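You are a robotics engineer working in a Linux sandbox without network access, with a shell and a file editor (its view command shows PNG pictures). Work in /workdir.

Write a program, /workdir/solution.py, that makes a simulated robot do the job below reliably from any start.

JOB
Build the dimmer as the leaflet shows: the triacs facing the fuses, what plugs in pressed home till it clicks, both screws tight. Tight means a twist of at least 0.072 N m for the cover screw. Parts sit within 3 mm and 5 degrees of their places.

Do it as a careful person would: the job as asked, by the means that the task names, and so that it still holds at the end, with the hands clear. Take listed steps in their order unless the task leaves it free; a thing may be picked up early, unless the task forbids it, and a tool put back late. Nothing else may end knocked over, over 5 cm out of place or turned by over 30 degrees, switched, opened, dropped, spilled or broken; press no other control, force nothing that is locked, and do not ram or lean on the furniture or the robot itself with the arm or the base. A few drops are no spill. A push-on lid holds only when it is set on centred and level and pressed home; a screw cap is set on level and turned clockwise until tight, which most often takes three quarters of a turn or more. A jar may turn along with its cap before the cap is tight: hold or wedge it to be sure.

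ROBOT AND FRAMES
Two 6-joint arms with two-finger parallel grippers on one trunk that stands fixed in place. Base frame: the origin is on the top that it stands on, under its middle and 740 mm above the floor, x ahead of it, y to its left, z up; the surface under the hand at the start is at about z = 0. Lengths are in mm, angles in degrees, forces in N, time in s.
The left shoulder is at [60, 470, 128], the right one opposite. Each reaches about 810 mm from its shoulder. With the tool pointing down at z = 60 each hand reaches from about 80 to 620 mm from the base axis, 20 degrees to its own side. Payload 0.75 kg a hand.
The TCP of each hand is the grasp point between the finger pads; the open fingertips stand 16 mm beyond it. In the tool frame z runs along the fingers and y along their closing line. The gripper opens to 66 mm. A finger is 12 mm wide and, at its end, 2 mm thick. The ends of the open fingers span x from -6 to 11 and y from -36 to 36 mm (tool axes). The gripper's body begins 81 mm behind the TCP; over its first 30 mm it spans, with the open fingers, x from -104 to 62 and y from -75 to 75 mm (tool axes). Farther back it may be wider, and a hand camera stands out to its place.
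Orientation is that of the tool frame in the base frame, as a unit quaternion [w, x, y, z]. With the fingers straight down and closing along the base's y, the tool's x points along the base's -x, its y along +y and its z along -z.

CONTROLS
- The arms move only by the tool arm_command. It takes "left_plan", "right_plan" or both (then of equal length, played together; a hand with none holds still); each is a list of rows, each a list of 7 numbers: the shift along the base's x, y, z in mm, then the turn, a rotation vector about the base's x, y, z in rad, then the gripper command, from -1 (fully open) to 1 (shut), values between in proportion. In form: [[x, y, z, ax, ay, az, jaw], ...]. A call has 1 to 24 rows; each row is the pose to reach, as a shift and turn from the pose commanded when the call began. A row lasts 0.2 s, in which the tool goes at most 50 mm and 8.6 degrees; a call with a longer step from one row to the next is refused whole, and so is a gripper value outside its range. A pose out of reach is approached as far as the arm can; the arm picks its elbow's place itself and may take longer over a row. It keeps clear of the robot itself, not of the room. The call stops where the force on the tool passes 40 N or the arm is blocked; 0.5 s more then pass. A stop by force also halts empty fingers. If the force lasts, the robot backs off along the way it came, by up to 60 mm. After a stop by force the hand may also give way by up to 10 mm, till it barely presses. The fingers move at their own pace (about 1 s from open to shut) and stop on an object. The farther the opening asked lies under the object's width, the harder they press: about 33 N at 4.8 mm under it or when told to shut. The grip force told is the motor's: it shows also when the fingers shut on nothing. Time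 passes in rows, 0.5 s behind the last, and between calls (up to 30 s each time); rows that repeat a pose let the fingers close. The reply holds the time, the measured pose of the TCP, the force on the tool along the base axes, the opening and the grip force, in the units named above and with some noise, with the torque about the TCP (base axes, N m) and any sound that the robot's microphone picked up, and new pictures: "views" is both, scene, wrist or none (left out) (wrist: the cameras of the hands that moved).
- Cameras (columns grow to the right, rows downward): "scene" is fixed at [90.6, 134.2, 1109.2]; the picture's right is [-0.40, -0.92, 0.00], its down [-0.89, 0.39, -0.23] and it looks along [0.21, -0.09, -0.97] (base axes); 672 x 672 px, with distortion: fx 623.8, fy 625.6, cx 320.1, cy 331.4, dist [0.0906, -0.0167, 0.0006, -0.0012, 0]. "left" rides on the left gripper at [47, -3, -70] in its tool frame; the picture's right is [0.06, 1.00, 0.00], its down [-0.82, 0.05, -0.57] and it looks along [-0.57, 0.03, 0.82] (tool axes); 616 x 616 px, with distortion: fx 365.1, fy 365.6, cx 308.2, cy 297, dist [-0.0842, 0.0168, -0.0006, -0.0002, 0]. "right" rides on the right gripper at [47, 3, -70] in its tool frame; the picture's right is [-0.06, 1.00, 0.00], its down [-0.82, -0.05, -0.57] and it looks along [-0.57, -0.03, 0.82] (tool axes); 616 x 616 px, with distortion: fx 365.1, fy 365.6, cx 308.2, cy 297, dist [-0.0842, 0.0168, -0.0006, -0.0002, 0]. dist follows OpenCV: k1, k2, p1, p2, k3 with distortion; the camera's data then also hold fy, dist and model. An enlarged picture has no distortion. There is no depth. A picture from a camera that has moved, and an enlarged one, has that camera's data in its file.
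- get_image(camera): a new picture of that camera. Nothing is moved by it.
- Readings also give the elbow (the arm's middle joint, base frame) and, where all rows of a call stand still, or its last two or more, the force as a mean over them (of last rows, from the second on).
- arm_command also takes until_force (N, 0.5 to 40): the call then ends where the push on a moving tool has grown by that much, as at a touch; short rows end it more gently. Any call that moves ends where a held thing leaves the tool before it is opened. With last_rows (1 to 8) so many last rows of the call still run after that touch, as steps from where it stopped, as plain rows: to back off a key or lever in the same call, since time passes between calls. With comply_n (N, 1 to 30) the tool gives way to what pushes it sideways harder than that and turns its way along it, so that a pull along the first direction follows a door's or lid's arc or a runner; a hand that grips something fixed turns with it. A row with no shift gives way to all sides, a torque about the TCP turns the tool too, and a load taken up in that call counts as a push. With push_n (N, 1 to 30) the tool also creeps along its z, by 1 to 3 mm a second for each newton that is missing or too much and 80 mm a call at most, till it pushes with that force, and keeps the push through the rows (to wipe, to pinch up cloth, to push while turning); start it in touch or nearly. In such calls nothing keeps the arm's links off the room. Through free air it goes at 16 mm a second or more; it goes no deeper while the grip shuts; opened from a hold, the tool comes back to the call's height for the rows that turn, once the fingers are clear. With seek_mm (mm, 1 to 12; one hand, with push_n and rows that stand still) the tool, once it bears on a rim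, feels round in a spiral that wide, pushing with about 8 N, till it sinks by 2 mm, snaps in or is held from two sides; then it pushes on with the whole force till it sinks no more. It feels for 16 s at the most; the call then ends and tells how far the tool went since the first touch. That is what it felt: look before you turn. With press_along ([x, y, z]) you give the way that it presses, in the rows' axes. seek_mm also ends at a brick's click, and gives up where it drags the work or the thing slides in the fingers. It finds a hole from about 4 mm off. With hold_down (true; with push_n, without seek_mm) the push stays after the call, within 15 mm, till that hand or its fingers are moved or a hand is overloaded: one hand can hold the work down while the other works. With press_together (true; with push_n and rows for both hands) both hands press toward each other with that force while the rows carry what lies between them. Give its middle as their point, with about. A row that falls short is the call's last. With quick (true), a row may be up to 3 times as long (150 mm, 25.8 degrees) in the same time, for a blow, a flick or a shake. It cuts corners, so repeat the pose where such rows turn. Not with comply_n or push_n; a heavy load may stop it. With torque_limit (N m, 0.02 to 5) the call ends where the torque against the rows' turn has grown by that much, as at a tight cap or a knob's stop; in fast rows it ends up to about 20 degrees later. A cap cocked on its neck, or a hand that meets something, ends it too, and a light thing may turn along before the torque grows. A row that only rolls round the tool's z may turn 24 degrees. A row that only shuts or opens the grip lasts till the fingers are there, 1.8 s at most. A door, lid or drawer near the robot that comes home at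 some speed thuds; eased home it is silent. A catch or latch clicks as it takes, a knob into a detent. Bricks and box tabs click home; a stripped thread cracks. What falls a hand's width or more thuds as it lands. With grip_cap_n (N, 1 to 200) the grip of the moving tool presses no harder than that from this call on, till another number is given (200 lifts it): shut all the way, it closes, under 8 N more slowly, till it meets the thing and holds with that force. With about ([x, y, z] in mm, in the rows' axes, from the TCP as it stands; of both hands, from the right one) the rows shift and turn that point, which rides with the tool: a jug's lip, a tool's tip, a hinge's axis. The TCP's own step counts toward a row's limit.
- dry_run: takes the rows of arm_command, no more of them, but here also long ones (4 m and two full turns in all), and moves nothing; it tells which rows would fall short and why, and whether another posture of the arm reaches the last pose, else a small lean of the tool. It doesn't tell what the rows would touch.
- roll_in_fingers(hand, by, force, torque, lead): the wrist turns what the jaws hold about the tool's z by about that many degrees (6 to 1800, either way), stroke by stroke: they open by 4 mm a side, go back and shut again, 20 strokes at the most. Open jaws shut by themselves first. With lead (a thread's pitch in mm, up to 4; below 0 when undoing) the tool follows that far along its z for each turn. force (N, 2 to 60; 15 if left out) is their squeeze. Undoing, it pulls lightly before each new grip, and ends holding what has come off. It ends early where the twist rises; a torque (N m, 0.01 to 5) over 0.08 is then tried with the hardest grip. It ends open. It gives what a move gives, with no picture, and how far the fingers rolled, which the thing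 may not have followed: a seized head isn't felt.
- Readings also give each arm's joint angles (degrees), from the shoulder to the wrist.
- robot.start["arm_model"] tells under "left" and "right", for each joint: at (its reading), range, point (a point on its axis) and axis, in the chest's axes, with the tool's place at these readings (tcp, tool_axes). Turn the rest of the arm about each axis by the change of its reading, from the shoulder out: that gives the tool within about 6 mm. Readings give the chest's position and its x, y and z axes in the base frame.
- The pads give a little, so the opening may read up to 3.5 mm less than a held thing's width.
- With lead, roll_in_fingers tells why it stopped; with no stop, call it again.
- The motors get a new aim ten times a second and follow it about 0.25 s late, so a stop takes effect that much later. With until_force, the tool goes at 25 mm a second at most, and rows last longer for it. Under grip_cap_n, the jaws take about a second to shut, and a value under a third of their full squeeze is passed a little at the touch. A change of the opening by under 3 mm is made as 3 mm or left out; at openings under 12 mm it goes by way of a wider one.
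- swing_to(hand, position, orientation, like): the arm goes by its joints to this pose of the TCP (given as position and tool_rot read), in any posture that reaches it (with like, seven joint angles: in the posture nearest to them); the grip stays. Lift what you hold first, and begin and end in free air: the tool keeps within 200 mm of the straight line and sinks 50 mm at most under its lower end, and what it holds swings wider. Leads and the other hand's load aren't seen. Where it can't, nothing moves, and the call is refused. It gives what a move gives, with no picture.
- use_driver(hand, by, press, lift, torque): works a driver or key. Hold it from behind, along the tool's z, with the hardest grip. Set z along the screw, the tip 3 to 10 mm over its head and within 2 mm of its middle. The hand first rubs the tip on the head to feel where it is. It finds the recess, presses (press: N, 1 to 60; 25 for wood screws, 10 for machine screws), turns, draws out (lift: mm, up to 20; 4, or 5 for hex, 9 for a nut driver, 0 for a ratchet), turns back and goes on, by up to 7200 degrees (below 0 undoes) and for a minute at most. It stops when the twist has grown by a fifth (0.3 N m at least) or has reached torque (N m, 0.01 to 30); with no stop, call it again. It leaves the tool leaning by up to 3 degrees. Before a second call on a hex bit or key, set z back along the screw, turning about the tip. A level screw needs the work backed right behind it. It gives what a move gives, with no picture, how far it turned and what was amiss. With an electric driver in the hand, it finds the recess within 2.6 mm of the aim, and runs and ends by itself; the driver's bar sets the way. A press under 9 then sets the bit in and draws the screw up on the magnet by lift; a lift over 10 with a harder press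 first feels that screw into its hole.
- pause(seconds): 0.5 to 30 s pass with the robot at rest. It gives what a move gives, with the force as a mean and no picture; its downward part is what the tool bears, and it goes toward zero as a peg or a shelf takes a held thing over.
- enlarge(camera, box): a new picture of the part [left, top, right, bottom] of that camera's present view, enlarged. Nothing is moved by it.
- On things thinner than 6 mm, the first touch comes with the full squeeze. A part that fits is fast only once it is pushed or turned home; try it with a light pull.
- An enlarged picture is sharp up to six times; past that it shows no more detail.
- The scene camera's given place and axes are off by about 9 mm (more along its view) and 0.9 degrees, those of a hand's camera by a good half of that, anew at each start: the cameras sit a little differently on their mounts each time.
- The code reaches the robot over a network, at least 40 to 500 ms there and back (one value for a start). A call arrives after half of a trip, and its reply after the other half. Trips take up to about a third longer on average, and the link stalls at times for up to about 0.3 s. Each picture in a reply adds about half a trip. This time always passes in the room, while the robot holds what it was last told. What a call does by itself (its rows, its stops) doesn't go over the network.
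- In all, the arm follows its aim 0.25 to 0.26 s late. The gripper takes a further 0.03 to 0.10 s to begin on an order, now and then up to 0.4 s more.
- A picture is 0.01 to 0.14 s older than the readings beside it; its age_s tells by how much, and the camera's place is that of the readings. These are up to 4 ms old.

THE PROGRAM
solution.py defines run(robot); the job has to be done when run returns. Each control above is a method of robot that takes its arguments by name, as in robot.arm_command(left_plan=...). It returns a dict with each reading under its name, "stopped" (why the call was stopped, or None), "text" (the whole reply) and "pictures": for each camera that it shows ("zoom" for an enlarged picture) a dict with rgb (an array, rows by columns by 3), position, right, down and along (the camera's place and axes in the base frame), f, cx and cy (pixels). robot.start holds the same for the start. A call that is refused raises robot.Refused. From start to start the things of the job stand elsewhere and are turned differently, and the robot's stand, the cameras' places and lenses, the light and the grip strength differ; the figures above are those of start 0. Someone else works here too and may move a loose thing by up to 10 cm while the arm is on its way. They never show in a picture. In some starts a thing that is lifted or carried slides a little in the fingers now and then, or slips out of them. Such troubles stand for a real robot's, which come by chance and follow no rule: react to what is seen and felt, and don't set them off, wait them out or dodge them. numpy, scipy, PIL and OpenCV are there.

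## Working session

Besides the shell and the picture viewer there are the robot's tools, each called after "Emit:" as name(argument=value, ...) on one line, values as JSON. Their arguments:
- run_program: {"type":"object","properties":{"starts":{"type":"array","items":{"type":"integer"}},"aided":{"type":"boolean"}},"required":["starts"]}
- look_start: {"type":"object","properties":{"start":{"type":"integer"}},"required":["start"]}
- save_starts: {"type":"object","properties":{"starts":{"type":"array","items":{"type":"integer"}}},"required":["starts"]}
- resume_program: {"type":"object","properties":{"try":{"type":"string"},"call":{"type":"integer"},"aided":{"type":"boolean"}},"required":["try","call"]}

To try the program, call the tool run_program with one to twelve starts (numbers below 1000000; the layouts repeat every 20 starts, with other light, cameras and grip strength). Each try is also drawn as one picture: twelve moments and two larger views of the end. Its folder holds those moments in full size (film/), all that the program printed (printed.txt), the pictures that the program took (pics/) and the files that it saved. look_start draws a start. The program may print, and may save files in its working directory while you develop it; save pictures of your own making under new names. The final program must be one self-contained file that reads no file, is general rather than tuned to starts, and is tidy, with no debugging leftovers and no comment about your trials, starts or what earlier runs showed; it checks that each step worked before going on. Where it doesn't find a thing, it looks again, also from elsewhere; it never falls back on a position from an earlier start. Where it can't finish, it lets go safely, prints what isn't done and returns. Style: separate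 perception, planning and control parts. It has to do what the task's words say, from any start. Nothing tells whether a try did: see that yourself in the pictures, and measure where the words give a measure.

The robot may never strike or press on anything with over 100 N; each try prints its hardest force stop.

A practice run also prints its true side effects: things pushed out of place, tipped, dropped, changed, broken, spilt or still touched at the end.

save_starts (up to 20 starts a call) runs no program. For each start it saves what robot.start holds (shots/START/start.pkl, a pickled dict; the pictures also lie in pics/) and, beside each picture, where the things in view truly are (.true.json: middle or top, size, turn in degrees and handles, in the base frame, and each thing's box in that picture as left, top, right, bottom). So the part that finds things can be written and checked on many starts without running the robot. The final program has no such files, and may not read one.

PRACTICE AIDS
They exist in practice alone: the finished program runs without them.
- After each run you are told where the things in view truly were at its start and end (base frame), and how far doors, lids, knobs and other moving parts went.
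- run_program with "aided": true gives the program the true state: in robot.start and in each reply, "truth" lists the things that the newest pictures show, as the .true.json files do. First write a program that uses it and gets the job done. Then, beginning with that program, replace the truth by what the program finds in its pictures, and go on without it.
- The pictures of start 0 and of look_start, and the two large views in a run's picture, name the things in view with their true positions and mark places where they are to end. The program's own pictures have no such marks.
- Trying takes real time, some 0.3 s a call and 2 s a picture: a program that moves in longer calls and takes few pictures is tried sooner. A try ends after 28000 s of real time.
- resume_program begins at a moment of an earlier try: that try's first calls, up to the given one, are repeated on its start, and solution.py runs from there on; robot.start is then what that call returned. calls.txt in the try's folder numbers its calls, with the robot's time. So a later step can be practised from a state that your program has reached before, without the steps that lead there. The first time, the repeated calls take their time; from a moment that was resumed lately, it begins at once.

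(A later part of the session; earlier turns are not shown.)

```bash
cd /workdir && cat src/f_finding.py src/g_calibration.py src/h_world.py
```

```text
# ======================================================================================
# Perception, part 2: finding things on the table
# ======================================================================================

WORK_AREA = np.array([[-20.0, -380.0], [660.0, 640.0]])


def balanced(view):
    """The view with its colour cast and uneven light taken out, judged by the table top."""
    shrink = min(1.0, 0.25 / view.scale(view.on_level(view.size / 2, 0.0)[0]))
    tones = tone(cv2.resize(view.rgb, None, fx=shrink, fy=shrink, interpolation=cv2.INTER_AREA))
    light, hue = tones.mean(2), np.dstack([tones @ WARMTH, tones @ (-0.5, 1.0, -0.5)])
    plausible = (light > 4.1) & (np.abs(hue - (-0.22, 0.02)) < (0.2, 0.07)).all(2)
    if plausible.mean() < 0.03:
        return view
    edges = [np.arange(-0.45, 0.0, 0.01), np.arange(-0.06, 0.1, 0.01)]
    votes = cv2.GaussianBlur(np.histogram2d(*hue[plausible].T, edges)[0], (0, 0), 2.0)
    usual = np.array([edge[k] for edge, k in zip(edges, np.unravel_index(votes.argmax(), votes.shape))])
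    expected, table = usual, np.median(tones[plausible], axis=0)
    for _ in range(4):
        bare = (plausible & (np.abs(hue - expected) < (0.05, 0.03)).all(2) & (light > table.mean(-1) - 0.25))
        weight = cv2.GaussianBlur(bare.astype(np.float32), (0, 0), 12)[..., None] + 1e-3
        table = (cv2.GaussianBlur(tones * bare[..., None], (0, 0), 12) + 1e-3 * table) / weight
        expected = np.dstack([table @ WARMTH, table @ (-0.5, 1.0, -0.5)])
    gain = cv2.resize(np.float32(TABLE / (np.exp(table) - 18.0)), view.size)
    return view.remade(cv2.multiply(view.rgb, gain, dtype=cv2.CV_8U), view.focal, view.centre)


def mismatch(rgb, colour, dimmest=0.45, brightest=1.35):
    """How unlike a colour the pixels are, allowing for light and shade."""
    colour, ones = np.asarray(colour, np.float32), np.ones(3, np.float32)
    gain = np.float32(np.clip((rgb @ ones) / (colour @ ones), dimmest, brightest))
    return np.sqrt((tone(rgb) - tone(colour * gain[..., None])) ** 2 @ ones)


def shows(rgb, colour, shiny=False):
    """Which pixels of a balanced picture show this colour rather than the table."""
    dark = np.sum(colour, axis=-1) < 110
    vivid = np.minimum(np.ptp(tone(colour), axis=-1) / 0.8, 1.0)
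    dimmest = np.where(dark, 0.0, np.where(shiny, 0.25, 0.5 - 0.15 * vivid))
    unlike = mismatch(rgb, colour, dimmest, np.where(dark | shiny, 2.0, 1.5))
    return unlike < np.minimum(0.17 + 0.13 * vivid, mismatch(rgb, TABLE, 0.35) + 0.1 * dark)


def coverage(view, kind, pose, others):
    """How well a thing's colours fill its outline at a pose, with bare table around it (0 to 1)."""
    pixels = view.project(apply(pose, kind.corners))
    low, high = pixels.min(0), pixels.max(0)
    rim = min(norm(high - low) / 7, 8 * view.scale(pose[:3, 3]))
    grid = np.stack(np.meshgrid(*np.linspace(low - rim, high + rim, 36).T), -1)
    _, colour, shiny, owner = cast(view.pose[:3, 3], view.rays(grid), [(kind.solids, pose), *others])
    seen, framed = sample(view.rgb, grid).reshape(-1, 3), view.contains(grid).ravel()
    own, bare = (owner == 0) & framed, (owner < 0) & framed
    spilt = (mismatch(seen[bare], TABLE, 0.3) > 0.13).sum()
    return shows(seen[own], colour[own], shiny[own]).sum() / max(own.sum() + 0.6 * spilt, 120)


def exposure(view, kind, pose, others):
    """The share of a thing that is within the picture and not hidden."""
    eye, points = view.pose[:3, 3], apply(pose, kind.skin[::len(kind.skin) // 40 + 1])
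    framed = view.contains(view.project(points), 3) & (apply(inverse(view.pose), points)[:, 2] > 0)
    if not framed.any():
        return 0.0
    distance = np.linalg.norm(points[framed] - eye, axis=1)
    return (cast(eye, (points[framed] - eye) / distance[:, None], others)[0] > distance - 3).sum() / len(points)


def colour_spots(view, colour, breadth):
    """Rays to the middles of the patches of a colour that have about a breadth, and how well each matches it."""
    small = view.around(view.on_level(view.size / 2, 0.0)[0], 1e4, 24.0 / breadth)
    mask = np.uint8(shows(small.rgb, colour, colour == STEEL))
    for shape, pose in view.fingers:
        for solid in shape:
            cv2.fillConvexPoly(mask, cv2.convexHull(np.int32(small.project(apply(pose, solid.points)))), 0)
    mask = cv2.morphologyEx(mask, cv2.MORPH_OPEN, np.ones((3, 3), np.uint8))
    mask = cv2.morphologyEx(mask, cv2.MORPH_CLOSE, cv2.getStructuringElement(cv2.MORPH_ELLIPSE, (9, 9)))
    _, _, stats, middles = cv2.connectedComponentsWithStats(mask)
    scales = np.array([small.scale(point) for point in small.on_level(middles, 0.0)])
    match = 1 - np.abs(np.log2(np.sqrt(stats[:, cv2.CC_STAT_AREA]) / (scales * breadth)))
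    match[0] = 0.0
    return small.rays(middles)[match > 0], match[match > 0]


RESTING = spread((6, 6, 0.1), (0.15, 0.15, 10))


def swung(poses, angles):
    return [frame(rot_z(angle)[:3, :3] @ pose[:3, :3], pose[:3, 3]) for pose in poses for angle in angles]


def track(view, kind, guess, others, reach, swing=6.0, sigma=RESTING, drop=0.0):
    """Measures a resting thing that is within `reach` mm of a guess (and `drop` mm in height)."""
    view = view.around(guess[:3, 3], kind.radius + reach)
    pose, step, scale = guess, reach / 4, view.scale(guess[:3, 3])
    if kind.turns == 0 and abs(guess[2, 2]) > 0.9:
        swing, sigma = 0.0, np.r_[sigma[:5], 1e-3]
    while True:
        trials = swung(slides(pose, np.eye(3), 4 * step, step), np.unique(np.linspace(-swing, swing, 5)))
        trials = [moved(trial, height * UP) for trial in trials for height in np.unique(np.linspace(-drop, drop, 3))]
        pose, _ = search_edges(view, kind.solids, pose, trials, max(1.5, 0.8 * step * scale), others)
        if step * scale < 3.0:
            return fit_edges(view, kind.solids, pose, sigma, others, 4.0)
        step, swing, drop = step / 3, swing / 2, drop / 2


def track_held(view, kind, guess, others, basis):
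    """Measures a thing between the fingers, whose pads lie at a basis; it takes clear signs to believe that it slid."""
    view = view.around(guess[:3, 3], kind.radius + 12)
    best = fit_edges(view, kind.solids, guess, spread((0.6, 0.3, 0.6), (1.0, 1.5, 1.0)), others, 6, basis)
    for step in (1.0, 3.0) if best.quality < 0.7 else ():
        trials = [basis @ shift(x, 0, z) @ rot_y(angle * min(3.0, 60 / kind.radius)) @ inverse(basis) @ guess
                  for x, z, angle in itertools.product(np.arange(-4, 5) * step, repeat=3)]
        pose, _ = search_edges(view, kind.solids, guess, trials, max(1.5, 0.7 * step * view.scale(guess[:3, 3])), others)
        fit = fit_edges(view, kind.solids, pose, spread((1.5, 0.4, 1.5), (1.5, 5, 1.5)), others, 4 + 2 * step, basis)
        if fit.quality > best.quality + 0.14 and fit.count > best.count:
            best = fit
    if kind.turns == 0:
        best.pose = frame(aligning(guess[:3, 2], best.pose[:3, 2])[:3, :3] @ guess[:3, :3], best.pose[:3, 3])
    return best


def recognise(view, kind, rest, key_point, spot, others):
    """The likeliest pose of a thing that lies in a given way with its key colour at a spot, and its score."""
    step = max(1.5, kind.radius / 16)
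    view = view.around(spot, 2 * kind.radius, 3.0 / step)
    upright = abs(rest[2, 2]) > 0.9
    period = 360 // kind.turns if upright and kind.turns else 1 if upright else 180 if kind.flips else 360
    rated = []
    for yaw in range(0, period, 30):
        poses = [moved(pose, (spot - apply(pose, key_point)) * (1, 1, 0))
                 for pose in swung([rest], (yaw - 10, yaw, yaw + 10))]
        trials = [trial for pose in poses for trial in slides(pose, np.eye(3), 3 * step, step)]
        pose, score = search_edges(view, kind.solids, poses[1], trials, 2.2, others)
        rated.append((score * coverage(view, kind, pose, others), pose))
    best = (0.0, rest)
    for score, pose in sorted(rated, key=lambda pair: -pair[0])[:3]:
        if score > 0.1:
            fit = track(view, kind, pose, others, 2 * step)
            best = max(best, (math.sqrt(fit.quality) * coverage(view, kind, fit.pose, others), fit.pose),
                       key=lambda pair: pair[0])
    return best


def creases(view, kind, pose, others):
    """The length (mm) of the edges within a thing's outline that a close view shows, less that of those it lacks."""
    scale = view.scale(pose[:3, 3])
    outline = Outline(view, kind.solids, pose, others, 0.4 * scale, 4000, 0.0)
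    if not len(outline.points):
        return 0.0
    pixels, normals = outline.seen(view, pose)
    beside = view.rays([pixels - 0.65 * scale * normals, pixels + 0.65 * scale * normals])
    inner = (cast(view.pose[:3, 3], beside, [(kind.solids, pose), *others])[3].reshape(2, -1) == 0).all(0)
    profiles = sample(view.tones(0.7), pixels + np.linspace(-0.6, 0.6, 13)[:, None, None] * scale * normals)
    total = 0.0
    for edge in np.unique(outline.edges[inner]):
        along = inner & (outline.edges == edge)
        if along.sum() > 7:
            steps = np.linalg.norm(np.median(profiles[3:, along] - profiles[:-3, along], axis=1), axis=1)
            strength = steps[1:-1][(steps[1:-1] >= steps[:-2]) & (steps[1:-1] >= steps[2:])].max(initial=0.0)
            total += 0.4 * along.sum() * np.clip(strength / 0.035 - 1.0, -1.0, 1.0)
    return total


def rate_twins(view, kind, pose, others):
    """Measures a resting thing in a close view as each of its look-alike poses; gives their scores and poses."""
    view = view.around(pose[:3, 3], kind.radius + 3, 9.0)
    fits = [fit_edges(view, kind.solids, pose @ twin, spread((3, 3, 2), (0.5, 0.5, 5)), others, 9.0) for twin in kind.twins]
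    return np.array([creases(view, kind, fit.pose, others) + 40 * fit.quality for fit in fits]), fits


def strange_spots(view, others, colour, height, breadth):
    """Where a colour shows that the known things don't account for: clearness, point, and the level under it."""
    eye, (rays, clearness) = view.pose[:3, 3], colour_spots(view, colour, breadth)
    depth, behind, shiny, owner = cast(eye, rays, others)
    strange = ~((owner >= 0) & (shows(behind, colour) | shiny)) & (rays[:, 2] < -0.5)
    for ray, distance, clear in zip(rays[strange], depth[strange], clearness[strange]):
        ground = eye[2] + distance * ray[2]
        for level in (0.0,) if ground <= 0 else (0.0, ground) if ground < 70 else ():
            spot = eye + ray * (level + height - eye[2]) / ray[2]
            if ((spot[:2] > WORK_AREA[0]) & (spot[:2] < WORK_AREA[1])).all():
                yield clear * -ray[2], spot, level


def suspects(sights, colour, height, breadth):
    """Spots at which several views agree on a strange colour, the clearest first, each with its best view.

    Each sight is a balanced view with the things known to be in it.
    """
    spots = [(*spot, sight) for sight in sights for spot in strange_spots(*sight, colour, height, breadth)]
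    groups = []
    for clear, spot, level, sight in sorted(spots, key=lambda entry: -entry[0]):
        near = [group for group in groups if norm(group[1] - spot) < 0.4 * breadth + 2 and abs(group[2] - level) < 2]
        if near:
            near[0][0].setdefault(id(sight), clear)
        else:
            groups.append(({id(sight): clear}, spot, level, sight))
    return [group[1:] for group in sorted(groups, key=lambda group: -sum(sorted(group[0].values())[-3:]))]


def evidence(sights, kind, pose):
    """How well the views that should show a thing at a pose do show it (0 to 1)."""
    scores, weights = [], []
    for view, others in sights:
        share = exposure(view, kind, pose, others)
        if share > 0.3:
            scores.append(coverage(view, kind, pose, others))
            weights.append(share ** 2 * view.scale(pose[:3, 3]))
    return np.dot(scores, weights) / (sum(weights) + 0.05)


def detect(sights, kind, usual=True):
    """Scores and poses of what may be further things of a kind, the likeliest spots first."""
    count = 1 if usual else None
    for colour, key_point, breadth in kind.keys[:count]:
        for spot, level, (view, others) in suspects(sights, colour, apply(kind.rests[0], key_point)[2], breadth)[:8]:
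            score, pose = max((recognise(view, kind, moved(rest, level * UP), key_point, spot, others)
                               for rest in kind.rests[:count]), key=lambda pair: pair[0])
            if score > 0.2:
                yield (score + 2 * evidence(sights, kind, pose)) / 3, pose


# ======================================================================================
# Perception, part 3: where the arm and its camera truly are
# ======================================================================================

OFFSET_SPREAD = np.array([0.6, 0.8, 0.8, 3.0, 3.0, 3.0])
MOUNT_SPREAD = spread(4.5, 0.35)


def whitener(information, floor):
    """The matrix that scales the errors of a fit to unit spread, trusting it no further than a floor."""
    covariance = np.linalg.inv(information + np.diag(spread(100, 30) ** -2)) + np.diag(floor ** 2)
    return np.linalg.cholesky(np.linalg.inv(covariance)).T


class Calibration:
    """Estimates the offsets of the joint readings, and of the camera on its mount, from pictures of fixed things."""

    def __init__(self, side, told):
        self.side, self.told = side, told
        self.offsets, self.mount = np.zeros(6), np.eye(4)
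        self.fingers, self.sightings = None, []

    def camera(self, readings):
        return forward(self.side, readings + self.offsets) @ self.mount @ self.told

    def see_fingers(self, view, tool, opening):
        """Places the camera on the gripper by a picture of the open fingers; says whether they were found."""
        shape, ticks = finger_shape(opening), np.arange(-13.5, 13.6, 1.5)
        pose, _ = search_edges(view, shape, tool, [tool @ shift(*offset) for offset in itertools.product(ticks, repeat=3)], 5)
        fit = fit_edges(view, shape, pose, MOUNT_SPREAD, reach=8)
        if fit.quality > 0.5:
            self.fingers = inverse(view.pose) @ fit.pose, whitener(fit.information, spread(0.15, 0.15))
            self.mount = inverse(self.told @ self.fingers[0])
        return fit.quality > 0.5

    def see(self, readings, view, thing, fit):
        """Takes in a sighting of a thing, and renews the estimate and the poses of the things seen so far."""
        self.sightings.append((thing, thing.pose, readings, inverse(fit.pose) @ view.pose,
                               whitener(fit.information, spread(0.2, 0.06))))
        firsts = {thing: pose for thing, pose, *_ in reversed(self.sightings)}

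        def errors(values):
            self.offsets, self.mount = values[:6] * OFFSET_SPREAD, from_twist(values[6:12] * MOUNT_SPREAD)
            for (thing, first), (x, y, yaw) in zip(firsts.items(), values[12:].reshape(-1, 3) * thing_spreads):
                thing.pose = moved(first @ rot_z(yaw), (x, y, 0))
            seen, scale = self.fingers
            return np.concatenate([values, scale @ to_twist(self.mount @ self.told @ seen),
                                   *(scale @ to_twist(camera @ inverse(self.camera(readings)) @ thing.pose)
                                     for thing, _, readings, camera, scale in self.sightings)])

        thing_spreads = np.array([(0.3, 0.3, 0.05) if self.side == "right" else (20, 20, 2)] * len(firsts))
        result = least_squares(errors, np.zeros(12 + 3 * len(firsts)), diff_step=None, x_scale=1.0)
        return errors(result.x)

# ======================================================================================
# Perception, part 4: what is known to be on the table
# ======================================================================================

STOCK = {BASE: 1, BOARD: 1, COVER: 1, HOLDER: 1, BLOCK: 1, FUSE: 2, CHOKE: 2, CAPACITOR: 2, RELAY: 1, TRIAC: 2,
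         TERMINAL: 2, SCREW: 2, KNOB: 2}
GRID_CORNER, GRID_SIZE, CELL = np.array([-200, -720]), np.array([1000, 1480]), 4


class Thing:
    """A thing and its pose; one that is held or fitted rides on its carrier."""

    def __init__(self, kind, pose):
        self.kind, self.carrier, self.local = kind, None, pose
        self.settled = len(kind.twins) == 1

    @property
    def pose(self):
        return self.local if self.carrier is None else self.carrier.pose @ self.local

    @pose.setter
    def pose(self, pose):
        self.local = pose if self.carrier is None else inverse(self.carrier.pose) @ pose

    def ride(self, carrier):
        pose, self.carrier = self.pose, carrier
        self.pose = pose

    def overlaps(self, other):
        """Whether a good part of this thing lies inside another."""
        points = apply(inverse(other.pose) @ self.pose, 0.85 * self.kind.skin[::len(self.kind.skin) // 60 + 1])
        inside = [(points @ solid.planes[:, :3].T + solid.planes[:, 3] < 0).all(1) for solid in other.kind.solids]
        return np.any(inside, axis=0).mean() > 0.15 or norm(self.pose[:3, 3] - other.pose[:3, 3]) < 6


class World:
    """The things recognised so far, and the cells of the table that are known to bear nothing else."""

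    def __init__(self):
        self.things = []
        self.bare = np.zeros(GRID_SIZE // CELL, bool)

    def all_of(self, kind):
        return [thing for thing in self.things if thing.kind is kind]

    def missing(self, kind):
        return STOCK[kind] - len(self.all_of(kind))

    def scene(self, view, *left_out):
        """What a view should show, apart from some things."""
        return [(thing.kind.solids, thing.pose) for thing in self.things if thing not in left_out] + view.fingers

    def sights(self, views, *left_out):
        return [(view, self.scene(view, *left_out)) for view in views]

    def discover(self, views, usual=True):
        """Looks in balanced views for what is missing: large things first, as small ones may lie on them."""
        for kinds in ((BOARD, COVER, HOLDER, BLOCK), (FUSE, CHOKE, CAPACITOR, RELAY, TRIAC, TERMINAL, KNOB), (SCREW,)):
            found = [(score, Thing(kind, pose)) for kind in filter(self.missing, kinds)
                     for score, pose in detect(self.sights(views), kind, usual)]
            for score, thing in sorted(found, key=lambda pair: -pair[0]):
                P('  cand', thing.kind.name, round(score, 2), thing.pose[:3, 3], self.missing(thing.kind), any(map(thing.overlaps, self.things))) #dev
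                if score > 0.42 and self.missing(thing.kind) and not any(map(thing.overlaps, self.things)):
                    self.things.append(thing)

    def note_bare(self, view):
        """Marks the cells at which a balanced view shows the table or a known thing."""
        cells = np.dstack([*(np.indices(self.bare.shape) + 0.5) * CELL + GRID_CORNER[:, None, None], 0.0 * self.bare])
        eye, pixels = view.pose[:3, 3], view.project(cells)
        distance = np.linalg.norm(cells - eye, axis=-1)
        seen = view.contains(pixels, 2) & (eye[2] > 0.7 * distance) & (apply(inverse(view.pose), cells)[..., 2] > 0)
        self.bare |= seen & (mismatch(sample(view.rgb, pixels), TABLE, 0.3) < 0.13)
        seen &= ~self.bare
        scene = self.scene(view)
        owner = cast(eye, (cells[seen] - eye) / distance[seen][:, None], scene)[3]
        self.bare[seen] = (owner >= 0) & (owner < len(scene) - len(view.fingers))

    def strange_heights(self):
        """How high whatever else there is may rise, judged by its breadth; one value a mm."""
        strange = cv2.morphologyEx(np.uint8(~self.bare), cv2.MORPH_OPEN, np.ones((2, 2), np.uint8))
        inside = np.minimum(cv2.distanceTransform(strange, cv2.DIST_L2, 3), 100) * CELL
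        heights = np.where(inside > 0, np.minimum(6 + 1.5 * inside, 100), 0)
        return np.kron(heights, np.ones((CELL, CELL))).astype(np.float32)
```

```bash
cd /workdir && cat src/i_planning.py
```

```text
# ======================================================================================
# Planning, part 1: room for the hand
# ======================================================================================

WIDEST = 66.0


class Trouble(Exception):
    """A step did not go as planned; it may be tried again."""


class Probe:
    """Points on the hand and its load, in the tool's frame; those far from the fingertips want more room."""

    FINGER = np.vstack([solid.skin(spacing) for solid, spacing in zip(finger_shape(0)[2:], (2.5, 6))])
    BODY = np.vstack([solid.skin(9) for solid in hand_shape()])

    def __init__(self, opening, load=None):
        finger = self.FINGER + (0, opening / 2, 0)
        points = np.vstack([finger, finger * (1, -1, 1), self.BODY])
        far = 16 - points[:, 2]
        if load is not None:
            points = np.vstack([points, apply(load.local, load.kind.skin)])
            far = np.r_[far, np.zeros(len(load.kind.skin))]
        self.points, self.grades, self.lifts = points, np.searchsorted((25, 60), far), 0.5 + 0.05 * far

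    def lowest(self, tool):
        return (self.points @ tool[2, :3]).min() + tool[2, 3]


class Terrain:
    """The height of everything that one arm has to keep off, grown sideways by a series of margins."""

    MARGINS = (1, 2, 4, 7, 11)

    def __init__(self, world, arm, *left_out):
        outlines = [apply(thing.pose, solid.points) for thing in world.things for solid in thing.kind.solids
                    if solid.solid and thing not in left_out]
        outlines += [solid.points for solid in arm.fixtures()]
        heights = np.zeros(GRID_SIZE, np.float32)
        for points in sorted(outlines, key=lambda points: points[:, 2].max()):
            corners = cv2.convexHull(np.int32((points[:, 1::-1] - GRID_CORNER[::-1] - 0.5) * 16))
            cv2.fillConvexPoly(heights, corners, float(points[:, 2].max()), shift=4)
        heights = np.maximum(heights, world.strange_heights())
        self.layers = np.array([cv2.dilate(heights, cv2.getStructuringElement(cv2.MORPH_ELLIPSE, (2 * r + 1, 2 * r + 1)))
                                for r in self.MARGINS])

    def under(self, points, grades):
        cells = np.clip(points[:, :2] - GRID_CORNER, 0, GRID_SIZE - 1).astype(int)
        return self.layers[grades, cells[:, 0], cells[:, 1]]

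    def clearance(self, probe, tool, extra=0):
        """How far the hand could sink at a pose; `extra` (0 to 2) asks for wider margins."""
        points = apply(tool, probe.points)
        return (points[:, 2] - probe.lifts - self.under(points, probe.grades + extra)).min()


def raised(arm, tool, rise):
    """Joint angles that lift the tool from a pose, as straight up as the arm's reach lets them."""
    outward = unit((tool[:3, 3] - SHOULDERS[arm.side]) * (1, 1, 0))
    for share in (0.0, -0.15, 0.15, -0.3, 0.3, -0.5, 0.5, -0.8, 0.8):
        higher = arm.reach(moved(tool, rise * (UP + share * outward)))
        if higher is not None:
            return higher
    return None


def tucked(arm, joints):
    """The same posture with the hand at a middle distance from the shoulder, where it can swing freely."""
    tool = forward(arm.side, joints)
    outward = (tool[:3, 3] - SHOULDERS[arm.side]) * (1, 1, 0)
    for radius in (280, 330, 380, 430, 480):
        nearer = arm.reach(moved(tool, unit(outward) * radius - outward))
        if nearer is not None:
            return nearer
    return joints


def route(arm, terrain, probe, start, goal):
    """Waypoints in joint space: up, over and down, no higher than needed."""

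    def clearances(a, b, extra):
        shares = np.linspace(0, 1, 2 + int(np.abs(b - a).max() / 2.0))
        return np.array([terrain.clearance(probe, forward(arm.side, a + (b - a) * share), extra) for share in shares])

    def hoisted(joints, level):
        tool = forward(arm.side, joints)
        return joints if probe.lowest(tool) > level else raised(arm, tool, level - probe.lowest(tool))

    def rises_freely(low, high):
        room = clearances(low, high, 0)
        return room.min() >= min(room[0], 0.0) - 0.5

    for detour, level in itertools.product((False, True), (30, 55, 80, 105, 130, 160, 200)):
        first, last = hoisted(start, level), hoisted(goal, level)
        if first is not None and last is not None:
            over = [first, tucked(arm, first), tucked(arm, last), last] if detour else [first, last]
            if (all(clearances(a, b, 2).min() > 18 for a, b in zip(over, over[1:]))
                    and rises_freely(start, first) and rises_freely(goal, last)):
                return [*over, goal]
    raise Trouble("no free way")


def posture(side, point, out, aside, roll):
    """An orientation of the tool over a point: leaning outward and aside, and rolled about its fingers."""
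    return rot_z(heading(point - SHOULDERS[side])) @ rot_x(aside) @ rot_y(-out) @ rot_z(roll) @ rot_y(180)


def viewpoints(arm, terrain, point, distance):
    """Joint angles at which the hand camera sees a point from a distance, each with its line of sight."""
    probe, found = Probe(WIDEST), []
    for angles in itertools.product((-15, 0, 15, 30, 45, 60), (-25, 0, 25), range(-150, 151, 30)):
        turn = posture(arm.side, point, *angles)
        camera = turn @ arm.calibration.mount @ arm.calibration.told
        sight = camera[:3, :3] @ unit((0, -0.25, 1))
        tool = moved(turn, point - distance * sight - camera[:3, 3])
        joints = arm.reach(tool)
        if joints is not None and terrain.clearance(probe, tool, 2) > 20:
            found.append((joints, sight))
    return found


# ======================================================================================
# Planning, part 2: grasps, and the moves that bring a thing to its seat
# ======================================================================================

PINCH = np.array([3.6, 0.0, 11.0])
TIP_CORNERS = np.array([[-1.4, 0.0, 16.0], [8.6, 0.0, 16.0]])
LEANS = (0, -10, 10, -20, 20, -30, 30, -35, 35, -40, 40, -45, 45, -50, 50, -55)

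Move = collections.namedtuple("Move", "cost arm hold opening target final")


def lean_of(tool):
    return angle_between(tool[:3, 2], -UP)


def grasps(kind, pose, steepest, aside):
    """Tool poses that pinch a resting thing across a level span, each with that span and a cost."""
    if kind.turns:
        closings = [(s * pose[:3, k], span, 8 * k) for k, span in enumerate(kind.spans) for s in SIDES
                    if span and abs(pose[2, k]) < 0.2]
    elif abs(pose[2, 2]) > 0.9:
        closings = [(rot_z(angle)[:3, 0], kind.spans[0], 0) for angle in range(0, 360, 15)]
    else:
        closings = [(s * np.cross(pose[:3, 2], UP), kind.spans[0], 0) for s in SIDES]
    floor = apply(pose, kind.corners)[:, 2].min()
    for (closing, span, cost), lean in itertools.product(closings, LEANS):
        if abs(lean) <= steepest:
            turn = rot_z(heading(closing) - 90) @ rot_y(180 - lean)
            tool = moved(turn, apply(pose, kind.pinch) + aside * np.cross(closing, UP) - apply(turn, PINCH))
            yield moved(tool, max(0.0, floor + 1.2 - apply(tool, TIP_CORNERS)[:, 2].min()) * UP), span, cost


class Planner:
    """Chooses the next move for one thing: onto its seat if it can be, else to a better rest on the table."""

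    def __init__(self, world, arms, thing):
        self.arms, self.thing, self.kind = arms, thing, thing.kind
        self.terrain = functools.cache(lambda arm, *left_out: Terrain(world, arm, *left_out))
        self.probe, self.known = functools.cache(Probe), {}

    def strain(self, arm, tool, opening, *left_out):
        """What it costs to have the open hand at a pose: nothing with room all round, infinite if it can't be."""
        key = (arm, opening, left_out, (tool.round(2) + 0.0).tobytes())
            self.known[key] = math.inf
            joints, terrain, probe = arm.reach(tool), self.terrain(arm, *left_out), self.probe(opening)
            if (joints is not None and terrain.clearance(probe, tool) > 0 and arm.reach(moved(tool, 45 * UP)) is not None
                    and arm.permitted(joints, probe)):
                cramped = sum(terrain.clearance(probe, tool, extra) < 0 for extra in (1, 2))
                margins = np.minimum(joints - arm.offsets - LOWEST, HIGHEST - joints + arm.offsets)
                self.known[key] = 7 * cramped + np.maximum((5, 5, 14, 10, 14, 8) - margins, 0).sum()

    def holds(self, arm, pose, steepest, *left_out, asides=(0,)):
        """The ways to pick the thing up at a pose: cost, the thing's pose in the hand, and the opening before."""
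        if self.thing.carrier is arm and not left_out:
            return [(0.0, self.thing.local, arm.opening + 14)]
        found = []
        for aside in asides:
            for tool, span, cost in grasps(self.kind, pose, steepest, aside):
                strain, opening = min((self.strain(arm, tool, span + spare, *left_out) + toll, span + spare)
                                      for spare, toll in ((14, 0), (7, 9)))
                if strain < math.inf:
                    found.append((strain + cost + 0.12 * lean_of(tool) + 2 * abs(aside), inverse(tool) @ pose, opening))
        return found

    def pairings(self, arm, holds, target, steepest, final):
        """The moves that carry the thing to a target pose, or to one that looks the same."""
        targets = target @ np.array(self.kind.symmetries)
        slant = 0.4 if final and self.kind is FUSE else 0.07
        for cost, hold, opening in holds:
            tools = targets @ inverse(hold)
            upright = (np.abs(tools[:, 2, 1]) < slant) & (-tools[:, 2, 2] > math.cos(math.radians(steepest)))
            for alike, tool in zip(targets[upright], tools[upright]):
                strain = self.strain(arm, tool, self.kind.span(hold) + 6, self.thing)
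                if strain < math.inf:
                    yield Move(cost + strain + (0.3 if final else 0.1) * lean_of(tool), arm, hold, opening, alike, final)

    def onto_seat(self, pose, seat, goal, *left_out):
        arm, steepest = self.arms[0], 55 if self.kind is SCREW else seat.steepest
        holds = self.holds(arm, pose, steepest, *left_out)
        return min(self.pairings(arm, holds, goal, seat.steepest, True), key=lambda move: move.cost, default=None)

    def spots(self, arm):
        """Free places on the table within an arm's reach, the best for the left arm first."""
        heights = self.terrain(arm, self.thing).layers[0]
        room = cv2.distanceTransform(np.uint8(heights < 0.5), cv2.DIST_L2, 3)[::20, ::20].ravel()
        places = np.indices(heights[::20, ::20].shape).reshape(2, -1).T * 20 + GRID_CORNER
        own, left = (np.linalg.norm(places - SHOULDERS[side][:2], axis=1) for side in (arm.side, "left"))
        near = np.linalg.norm(places - self.thing.pose[:2, 3], axis=1)
        costs = 0.3 * np.maximum(75 - room, 0) + 0.08 * np.maximum(np.abs(left - 370) - 70, 0) + 0.02 * near
        usable = (room > min(self.kind.radius + 8, 66)) & (own < 650) & (near > 15)
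        return sorted(zip(costs[usable], map(tuple, places[usable])))

    def promising(self, pose, seat, goal):
        """Whether the left arm could go on from a rest: onto the seat, or by tipping the thing a quarter turn."""
        if self.onto_seat(pose, seat, goal, self.thing):
            return True
        return tilt(self.kind, pose, goal) > 85 and any(
            inverse(hold)[2, 2] < -0.6 or (pose[2, 2] < -0.9 and abs(inverse(hold)[2, 2]) < 0.8)
            for _, hold, _ in self.holds(self.arms[0], pose, 55, self.thing))

    def onto_table(self, arm, rests, seat, goal):
        """The cheapest of the first few moves that leave the thing at a promising rest."""
        steepest, found = 55 if self.kind.radius < 50 else 31, []
        holds = self.holds(arm, self.thing.pose, steepest) or self.holds(arm, self.thing.pose, steepest, asides=(-6, 6))
        terrain, tried = self.terrain(arm, self.thing), 0
        for cost, spot in self.spots(arm) if holds else ():
            for rest, yaw in itertools.product(rests, range(0, 360, 20)):
                target = shift(*spot) @ rot_z(yaw) @ rest
                if terrain.under(apply(target, self.kind.skin), 3).max() < 0.5:
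                    tried += 1
                    move = min(self.pairings(arm, holds, target, steepest, False), key=lambda move: move.cost, default=None)
                    if move and self.promising(target, seat, goal):
                        found.append(move._replace(cost=move.cost + cost))
            if len(found) > 12 or tried > 1500:
                break
        return min(found, key=lambda move: move.cost, default=None)

    def next_move(self, seat, goal):
        move, now = self.onto_seat(self.thing.pose, seat, goal), tilt(self.kind, self.thing.pose, goal)
        tilts = {rest.tobytes(): round(tilt(self.kind, rest, goal) / 45) for rest in self.kind.rests}
        for level, arm in itertools.product(sorted(set(tilts.values())), self.arms):
            if move is None and now / 45 - 2.5 < level < now / 45 + 0.5:
                move = self.onto_table(arm, [rest for rest in self.kind.rests if tilts[rest.tobytes()] == level], seat, goal)
        if move is None:
            raise Trouble(f"no way to take the {self.kind.name}")
        return move


def tilt(kind, pose, goal):
    """By how many degrees a thing has to be tipped to stand as it does at its goal."""
    return min(angle_between(pose[2, :3], (goal @ alike)[2, :3]) for alike in kind.symmetries)
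```

```bash
cd /workdir && cat src/j_arm.py src/k_looking.py
```

```text
# ======================================================================================
# Control, part 1: one arm with its gripper and hand camera
# ======================================================================================

FRICTION = np.array([0.2, 0.72, 0.42, 0.3, 0.2, 0.25])
STIFFNESS = np.array([75.0, 300.0, 300.0, 95.0, 125.0, 40.0])


class Arm:
    """Works in true joint angles and poses: the readings, corrected by the calibration.

    FRICTION (degrees) is how far each joint trails its command, STIFFNESS (N m per rad) how it yields to load.
    """

    def __init__(self, robot, side):
        self.robot, self.side = robot, side
        self.jaw, self.heard, self.load, self.partner = -1.0, "", None, None
        self.note(robot.start)
        self.aim = turned(self.read, aligning(self.read[:3, 2], -UP), self.read[:3, 3])
        self.calibration = Calibration(side, inverse(self.read) @ View(robot.start["pictures"][side]).pose)

    @property
    def offsets(self):
        return self.calibration.offsets

    def fixtures(self):
        """The parts of the robot that this arm must keep off: the camera's post, both feet and the other arm."""
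        solids = [rod(58, 0, 30, BLACK), rod(26, 0, 1000, BLACK)]
        for x, y, _ in SHOULDERS.values():
            solids += [rod(100, 0, 25, BLACK, x, y), rod(62, 0, 200, BLACK, x, y)]
        other = [SHOULDERS[self.partner.side], self.partner.pose[:3, 3]]
        return solids + [Solid(np.vstack([rod(110, 0, 1000, BLACK, x, y).points for x, y, _ in other]))]

    def reach(self, pose):
        """Joint angles for a pose of the tool, or None if they aren't well within the arm's range."""
        joints = backward(self.side, pose)
        return joints if joints is not None and allowed(joints - self.offsets) else None

    def permitted(self, joints, probe):
        """Whether the robot, going by its readings, will let the hand come so near the arm's own foot."""
        points = apply(forward(self.side, joints - self.offsets), probe.points) - SHOULDERS[self.side] * (1, 1, 0)
        return bool((np.hypot(points[:, 0], points[:, 1]) > np.where(points[:, 2] < 80, 118, 80)).all())

    def note(self, reply):
        w, x, y, z = reply[self.side + "_tool_rot"]
        self.read = frame(Rotation.from_quat([x, y, z, w]).as_matrix(), reply[self.side + "_position"])
        self.opening, self.reply = reply[self.side + "_opening"], reply
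        self.force = np.array(reply.get(self.side + "_mean force", reply[self.side + "_wrist_force"]))
        self.heard += reply["text"]

    @property
    def joints(self):
        return backward(self.side, self.read) + self.offsets

    @property
    def pose(self):
        return forward(self.side, self.joints)

    @property
    def camera(self):
        return self.calibration.camera(self.joints - self.offsets)

    def play(self, rows, **options):
        """Runs through joint angles, one set a row."""
        poses = [forward(self.side, joints - self.offsets) for joints in rows]
        calls = math.ceil(len(poses) / 20)
        for part in np.array_split(np.array(poses), calls):
            plan = [[*map(float, pose[:3, 3] - self.aim[:3, 3]), *map(float, to_twist(pose @ inverse(self.aim))[3:]),
                     self.jaw] for pose in part]
            self.note(self.robot.arm_command(**{self.side + "_plan": plan}, **options))
            self.aim = part[-1]
            if self.reply["stopped"] or gap(self.aim, self.read)[0] > 35:
                self.aim = self.read
                raise Trouble(self.reply["stopped"] or "the arm fell short")

    @property
    def aimed(self):
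        return backward(self.side, self.aim) + self.offsets

    def paced(self, waypoints, speed=1.0):
        """Rows along straight legs in joint space, each eased in and out."""
        rows = []
        for a, b in zip(waypoints, waypoints[1:]):
            poses = [forward(self.side, a + (b - a) * share) for share in np.linspace(0, 1, 9)]
            steps = np.array([gap(p, q) for p, q in zip(poses, poses[1:])]) / (42.0, 7.6)
            length = max(8 * steps.max(), np.abs(b - a).max() / 10.0) / speed
            if length > 0.02:
                pace = np.ones(math.ceil(length + 1))
                pace[[0, -1]] = 0.5
                rows += [a + (b - a) * share for share in np.cumsum(pace) / pace.sum()]
        return rows

    def travel(self, waypoints, speed=1.0):
        rows = self.paced([self.aimed, *waypoints], speed)
        if rows:
            self.play(rows)

    def solve(self, pose):
        joints = backward(self.side, pose)
        if joints is None:
            raise Trouble("out of reach")
        return joints

    def sinking(self, pose):
        """The way each joint turns as the tool goes down through a pose."""
        return np.clip((self.solve(moved(pose, -UP)) - self.solve(pose)) / 0.004, -1.0, 1.0)

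    def approach(self, pose, tolerance=None, via=(), run=7.0):
        """Comes down slowly onto a pose, with the slack of every joint taken up on the same side.

        So approached, the arm trails its command by a repeatable amount, which each pass takes into the aim.
        """
        goal = self.solve(pose)
        start = self.solve(moved(pose, run * UP)) - 2.6 * FRICTION * np.sign(self.sinking(pose) + 0.5)
        ramp = [start + (goal - start) * share for share in (0.0, 0.2, 0.42, 0.62, 0.8, 0.92, 0.98, 1.0)]
        for gain in (1.0,) if tolerance is None else (0.6, 0.5, 0.4, 0.3):
            self.play(self.paced([self.aimed, *via, start]) + ramp)
            miss = self.pose[:3, 3] - pose[:3, 3]
            self.aim, via = blend(self.aim, self.read, gain if norm(miss) < 2.0 else 1.0), ()
            P('    app', self.pose[:3, 3] - pose[:3, 3], self.joints - goal) #dev
            if tolerance is None or norm(miss * (1, 1, 0.4)) < tolerance:
                break

    def glide(self, pose, step=3.0):
        """Goes straight to a pose at a given number of mm a row."""
        start = forward(self.side, self.aimed)
        distance, angle = gap(start, pose)
        count = math.ceil(max(distance / step, angle / 4.0)) + 1
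        shares = np.minimum(np.arange(1, count + 1) / (count - 0.6), 1.0)
        self.play([self.solve(blend(start, pose, share)) for share in shares])

    def rise(self, height):
        """Goes straight up after coming down, the slack of the joints taken up first."""
        pose = forward(self.side, self.aimed)
        slack = -1.6 * FRICTION * self.sinking(pose)
        heights = [h for h in (0, 1, 3, 7, 13, 21, 31, 43, 57, 72, 88) if h < height] + [height] * 2
        rows = [backward(self.side, moved(pose, h * UP)) for h in heights]
        self.play([joints + slack for joints in rows if joints is not None])

    def press(self, pose, force):
        """Leans on whatever holds the tool at a pose, straight down with a force in N."""
        joints = self.solve(pose)
        lever = jacobian(self.side, joints)[2] * math.degrees(1e-3)
        start, goal = self.aimed, joints - np.degrees(force * lever / STIFFNESS)
        self.play([start + (goal - start) * share for share in (0.25, 0.5, 0.75, 1.0, 1.0, 1.0)])

    def seek(self, force):
        """Feels round for the way in under a held thing that bears on a rim, then pushes it down with a force in N."""
        self.play([self.aimed] * 2, push_n=force, seek_mm=4, press_along=[0.0, 0.0, -1.0])
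        self.aim = self.read

    def set_opening(self, opening):
        """Chooses the opening that the fingers take during the next move."""
        self.jaw = float(np.clip(1 - 2 * opening / WIDEST, -1.0, 1.0))

    @property
    def wanted_opening(self):
        return (1 - self.jaw) * WIDEST / 2

    def grip(self, opening):
        self.set_opening(opening)
        self.play([self.aimed] * 2)

    def view(self, picture):
        view = View(picture)
        self.read = view.pose @ inverse(self.calibration.told)
        view.pose, view.fingers = self.camera, [(finger_shape(self.opening), self.pose)]
        return view

    def look(self):
        return self.view(self.robot.get_image(camera=self.side)["pictures"][self.side])

    def look_closely(self, view, point, radius):
        """An enlarged picture of the surroundings of a point, which must show in the present view."""
        half = float(np.clip(radius * view.scale(point), view.size[0] / 12, view.size[0] / 2 - 1))
        x, y = map(float, np.clip(view.project(point), half, view.size - half))
        reply = self.robot.enlarge(camera=self.side, box=[x - half, y - half, x + half, y + half])
        return self.view(reply["pictures"]["zoom"])


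# ======================================================================================
# Control, part 2: looking about
# ======================================================================================

ROUGHLY = spread(15, 4)
PARKED = np.array([0.0, -15.0, 92.0, 0.0, 103.0, 0.0])


class Lookout:
    """Moves the hand cameras about to calibrate the arms and to keep the world up to date."""

    def __init__(self, robot):
        self.robot, self.world = robot, World()
        self.left, self.right = Arm(robot, "left"), Arm(robot, "right")
        self.left.partner, self.right.partner = self.right, self.left

    def way(self, arm, joints):
        """Waypoints that take the hand, with whatever it holds, to some joint angles."""
        probe = Probe(max(arm.opening, arm.wanted_opening), arm.load)
        return route(arm, Terrain(self.world, arm, arm.load), probe, arm.aimed, joints)

    def look_from(self, arm, joints):
        arm.travel(self.way(arm, joints))
        arm.play([arm.aimed])
        return arm.look()

    def look_at(self, arm, point, distance, sight=-UP):
        """A view of a point, from as near a line of sight as is handy."""
        options = viewpoints(arm, Terrain(self.world, arm, arm.load), point, distance)
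        if not options:
            raise Trouble("no place to look from")
        return self.look_from(arm, min(options, key=lambda option: angle_between(option[1], sight)
                                       + 0.12 * np.abs(option[0] - arm.aimed).max())[0])

    def find_base(self):
        """Finds the base roughly, by the scene camera; if need be with the left arm swung out of its way."""
        self.right.travel([PARKED])
        for swing in (10, 80, -35):
            self.left.travel([PARKED + (swing, 0, 0, 0, 0, 0)])
            view = balanced(View(self.robot.get_image(camera="scene")["pictures"]["scene"]))
            for score, pose in detect([(view, [])], BASE):
                if score > 0.5:
                    return Thing(BASE, pose)
        raise Trouble("the base is not to be seen")

    def calibrate(self, arm, thing, count):
        """Looks at a thing in postures as unlike as can be, to learn where the arm truly is."""
        calibration, used = arm.calibration, []
        options = viewpoints(arm, Terrain(self.world, arm), thing.pose[:3, 3], 255)
        options = [(joints, angle_between(sight, -UP)) for joints, sight in options if sight[2] < -0.62]
        for _ in range(2 * count):
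            if len(calibration.sightings) >= count or len(used) >= len(options):
                break
            used.append(max(options, key=lambda option: min((norm((option[0] - other) * (1, 1, 1, 1, 1, 0.45))
                                                             for other in used), default=0.0) - 0.6 * option[1])[0])
            view = self.look_from(arm, used[-1])
            if calibration.fingers is None and calibration.see_fingers(view, arm.pose, arm.opening):
                view.pose = arm.camera
            others, first = self.world.scene(view, thing), not calibration.sightings
            fit = track(view, thing.kind, thing.pose, others, 64 if first else 16, 8, ROUGHLY, 16 if first else 4)
            for reach in (6, 4):
                fit = fit_edges(view, thing.kind.solids, fit.pose, ROUGHLY, others, reach)
            if fit.quality > 0.45 and calibration.fingers is not None:
                calibration.see(arm.joints - arm.offsets, view, thing, fit)
        if len(calibration.sightings) < 3:
            raise Trouble(f"the {arm.side} arm can't make out the {thing.kind.name}")

    def sweep(self, offset=0.0):
        """Views that cover the work area."""
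        views = []
        for row, y in enumerate(np.arange(480 - offset, -200, -190)):
            for x in (np.array([170.0, 330.0, 490.0]) - offset / 2)[::(-1) ** row]:
                try:
                    views.append(balanced(self.look_at(self.left, np.array([x, y, 0.0]), 280)))
                except Trouble:
                    continue
        return views
```

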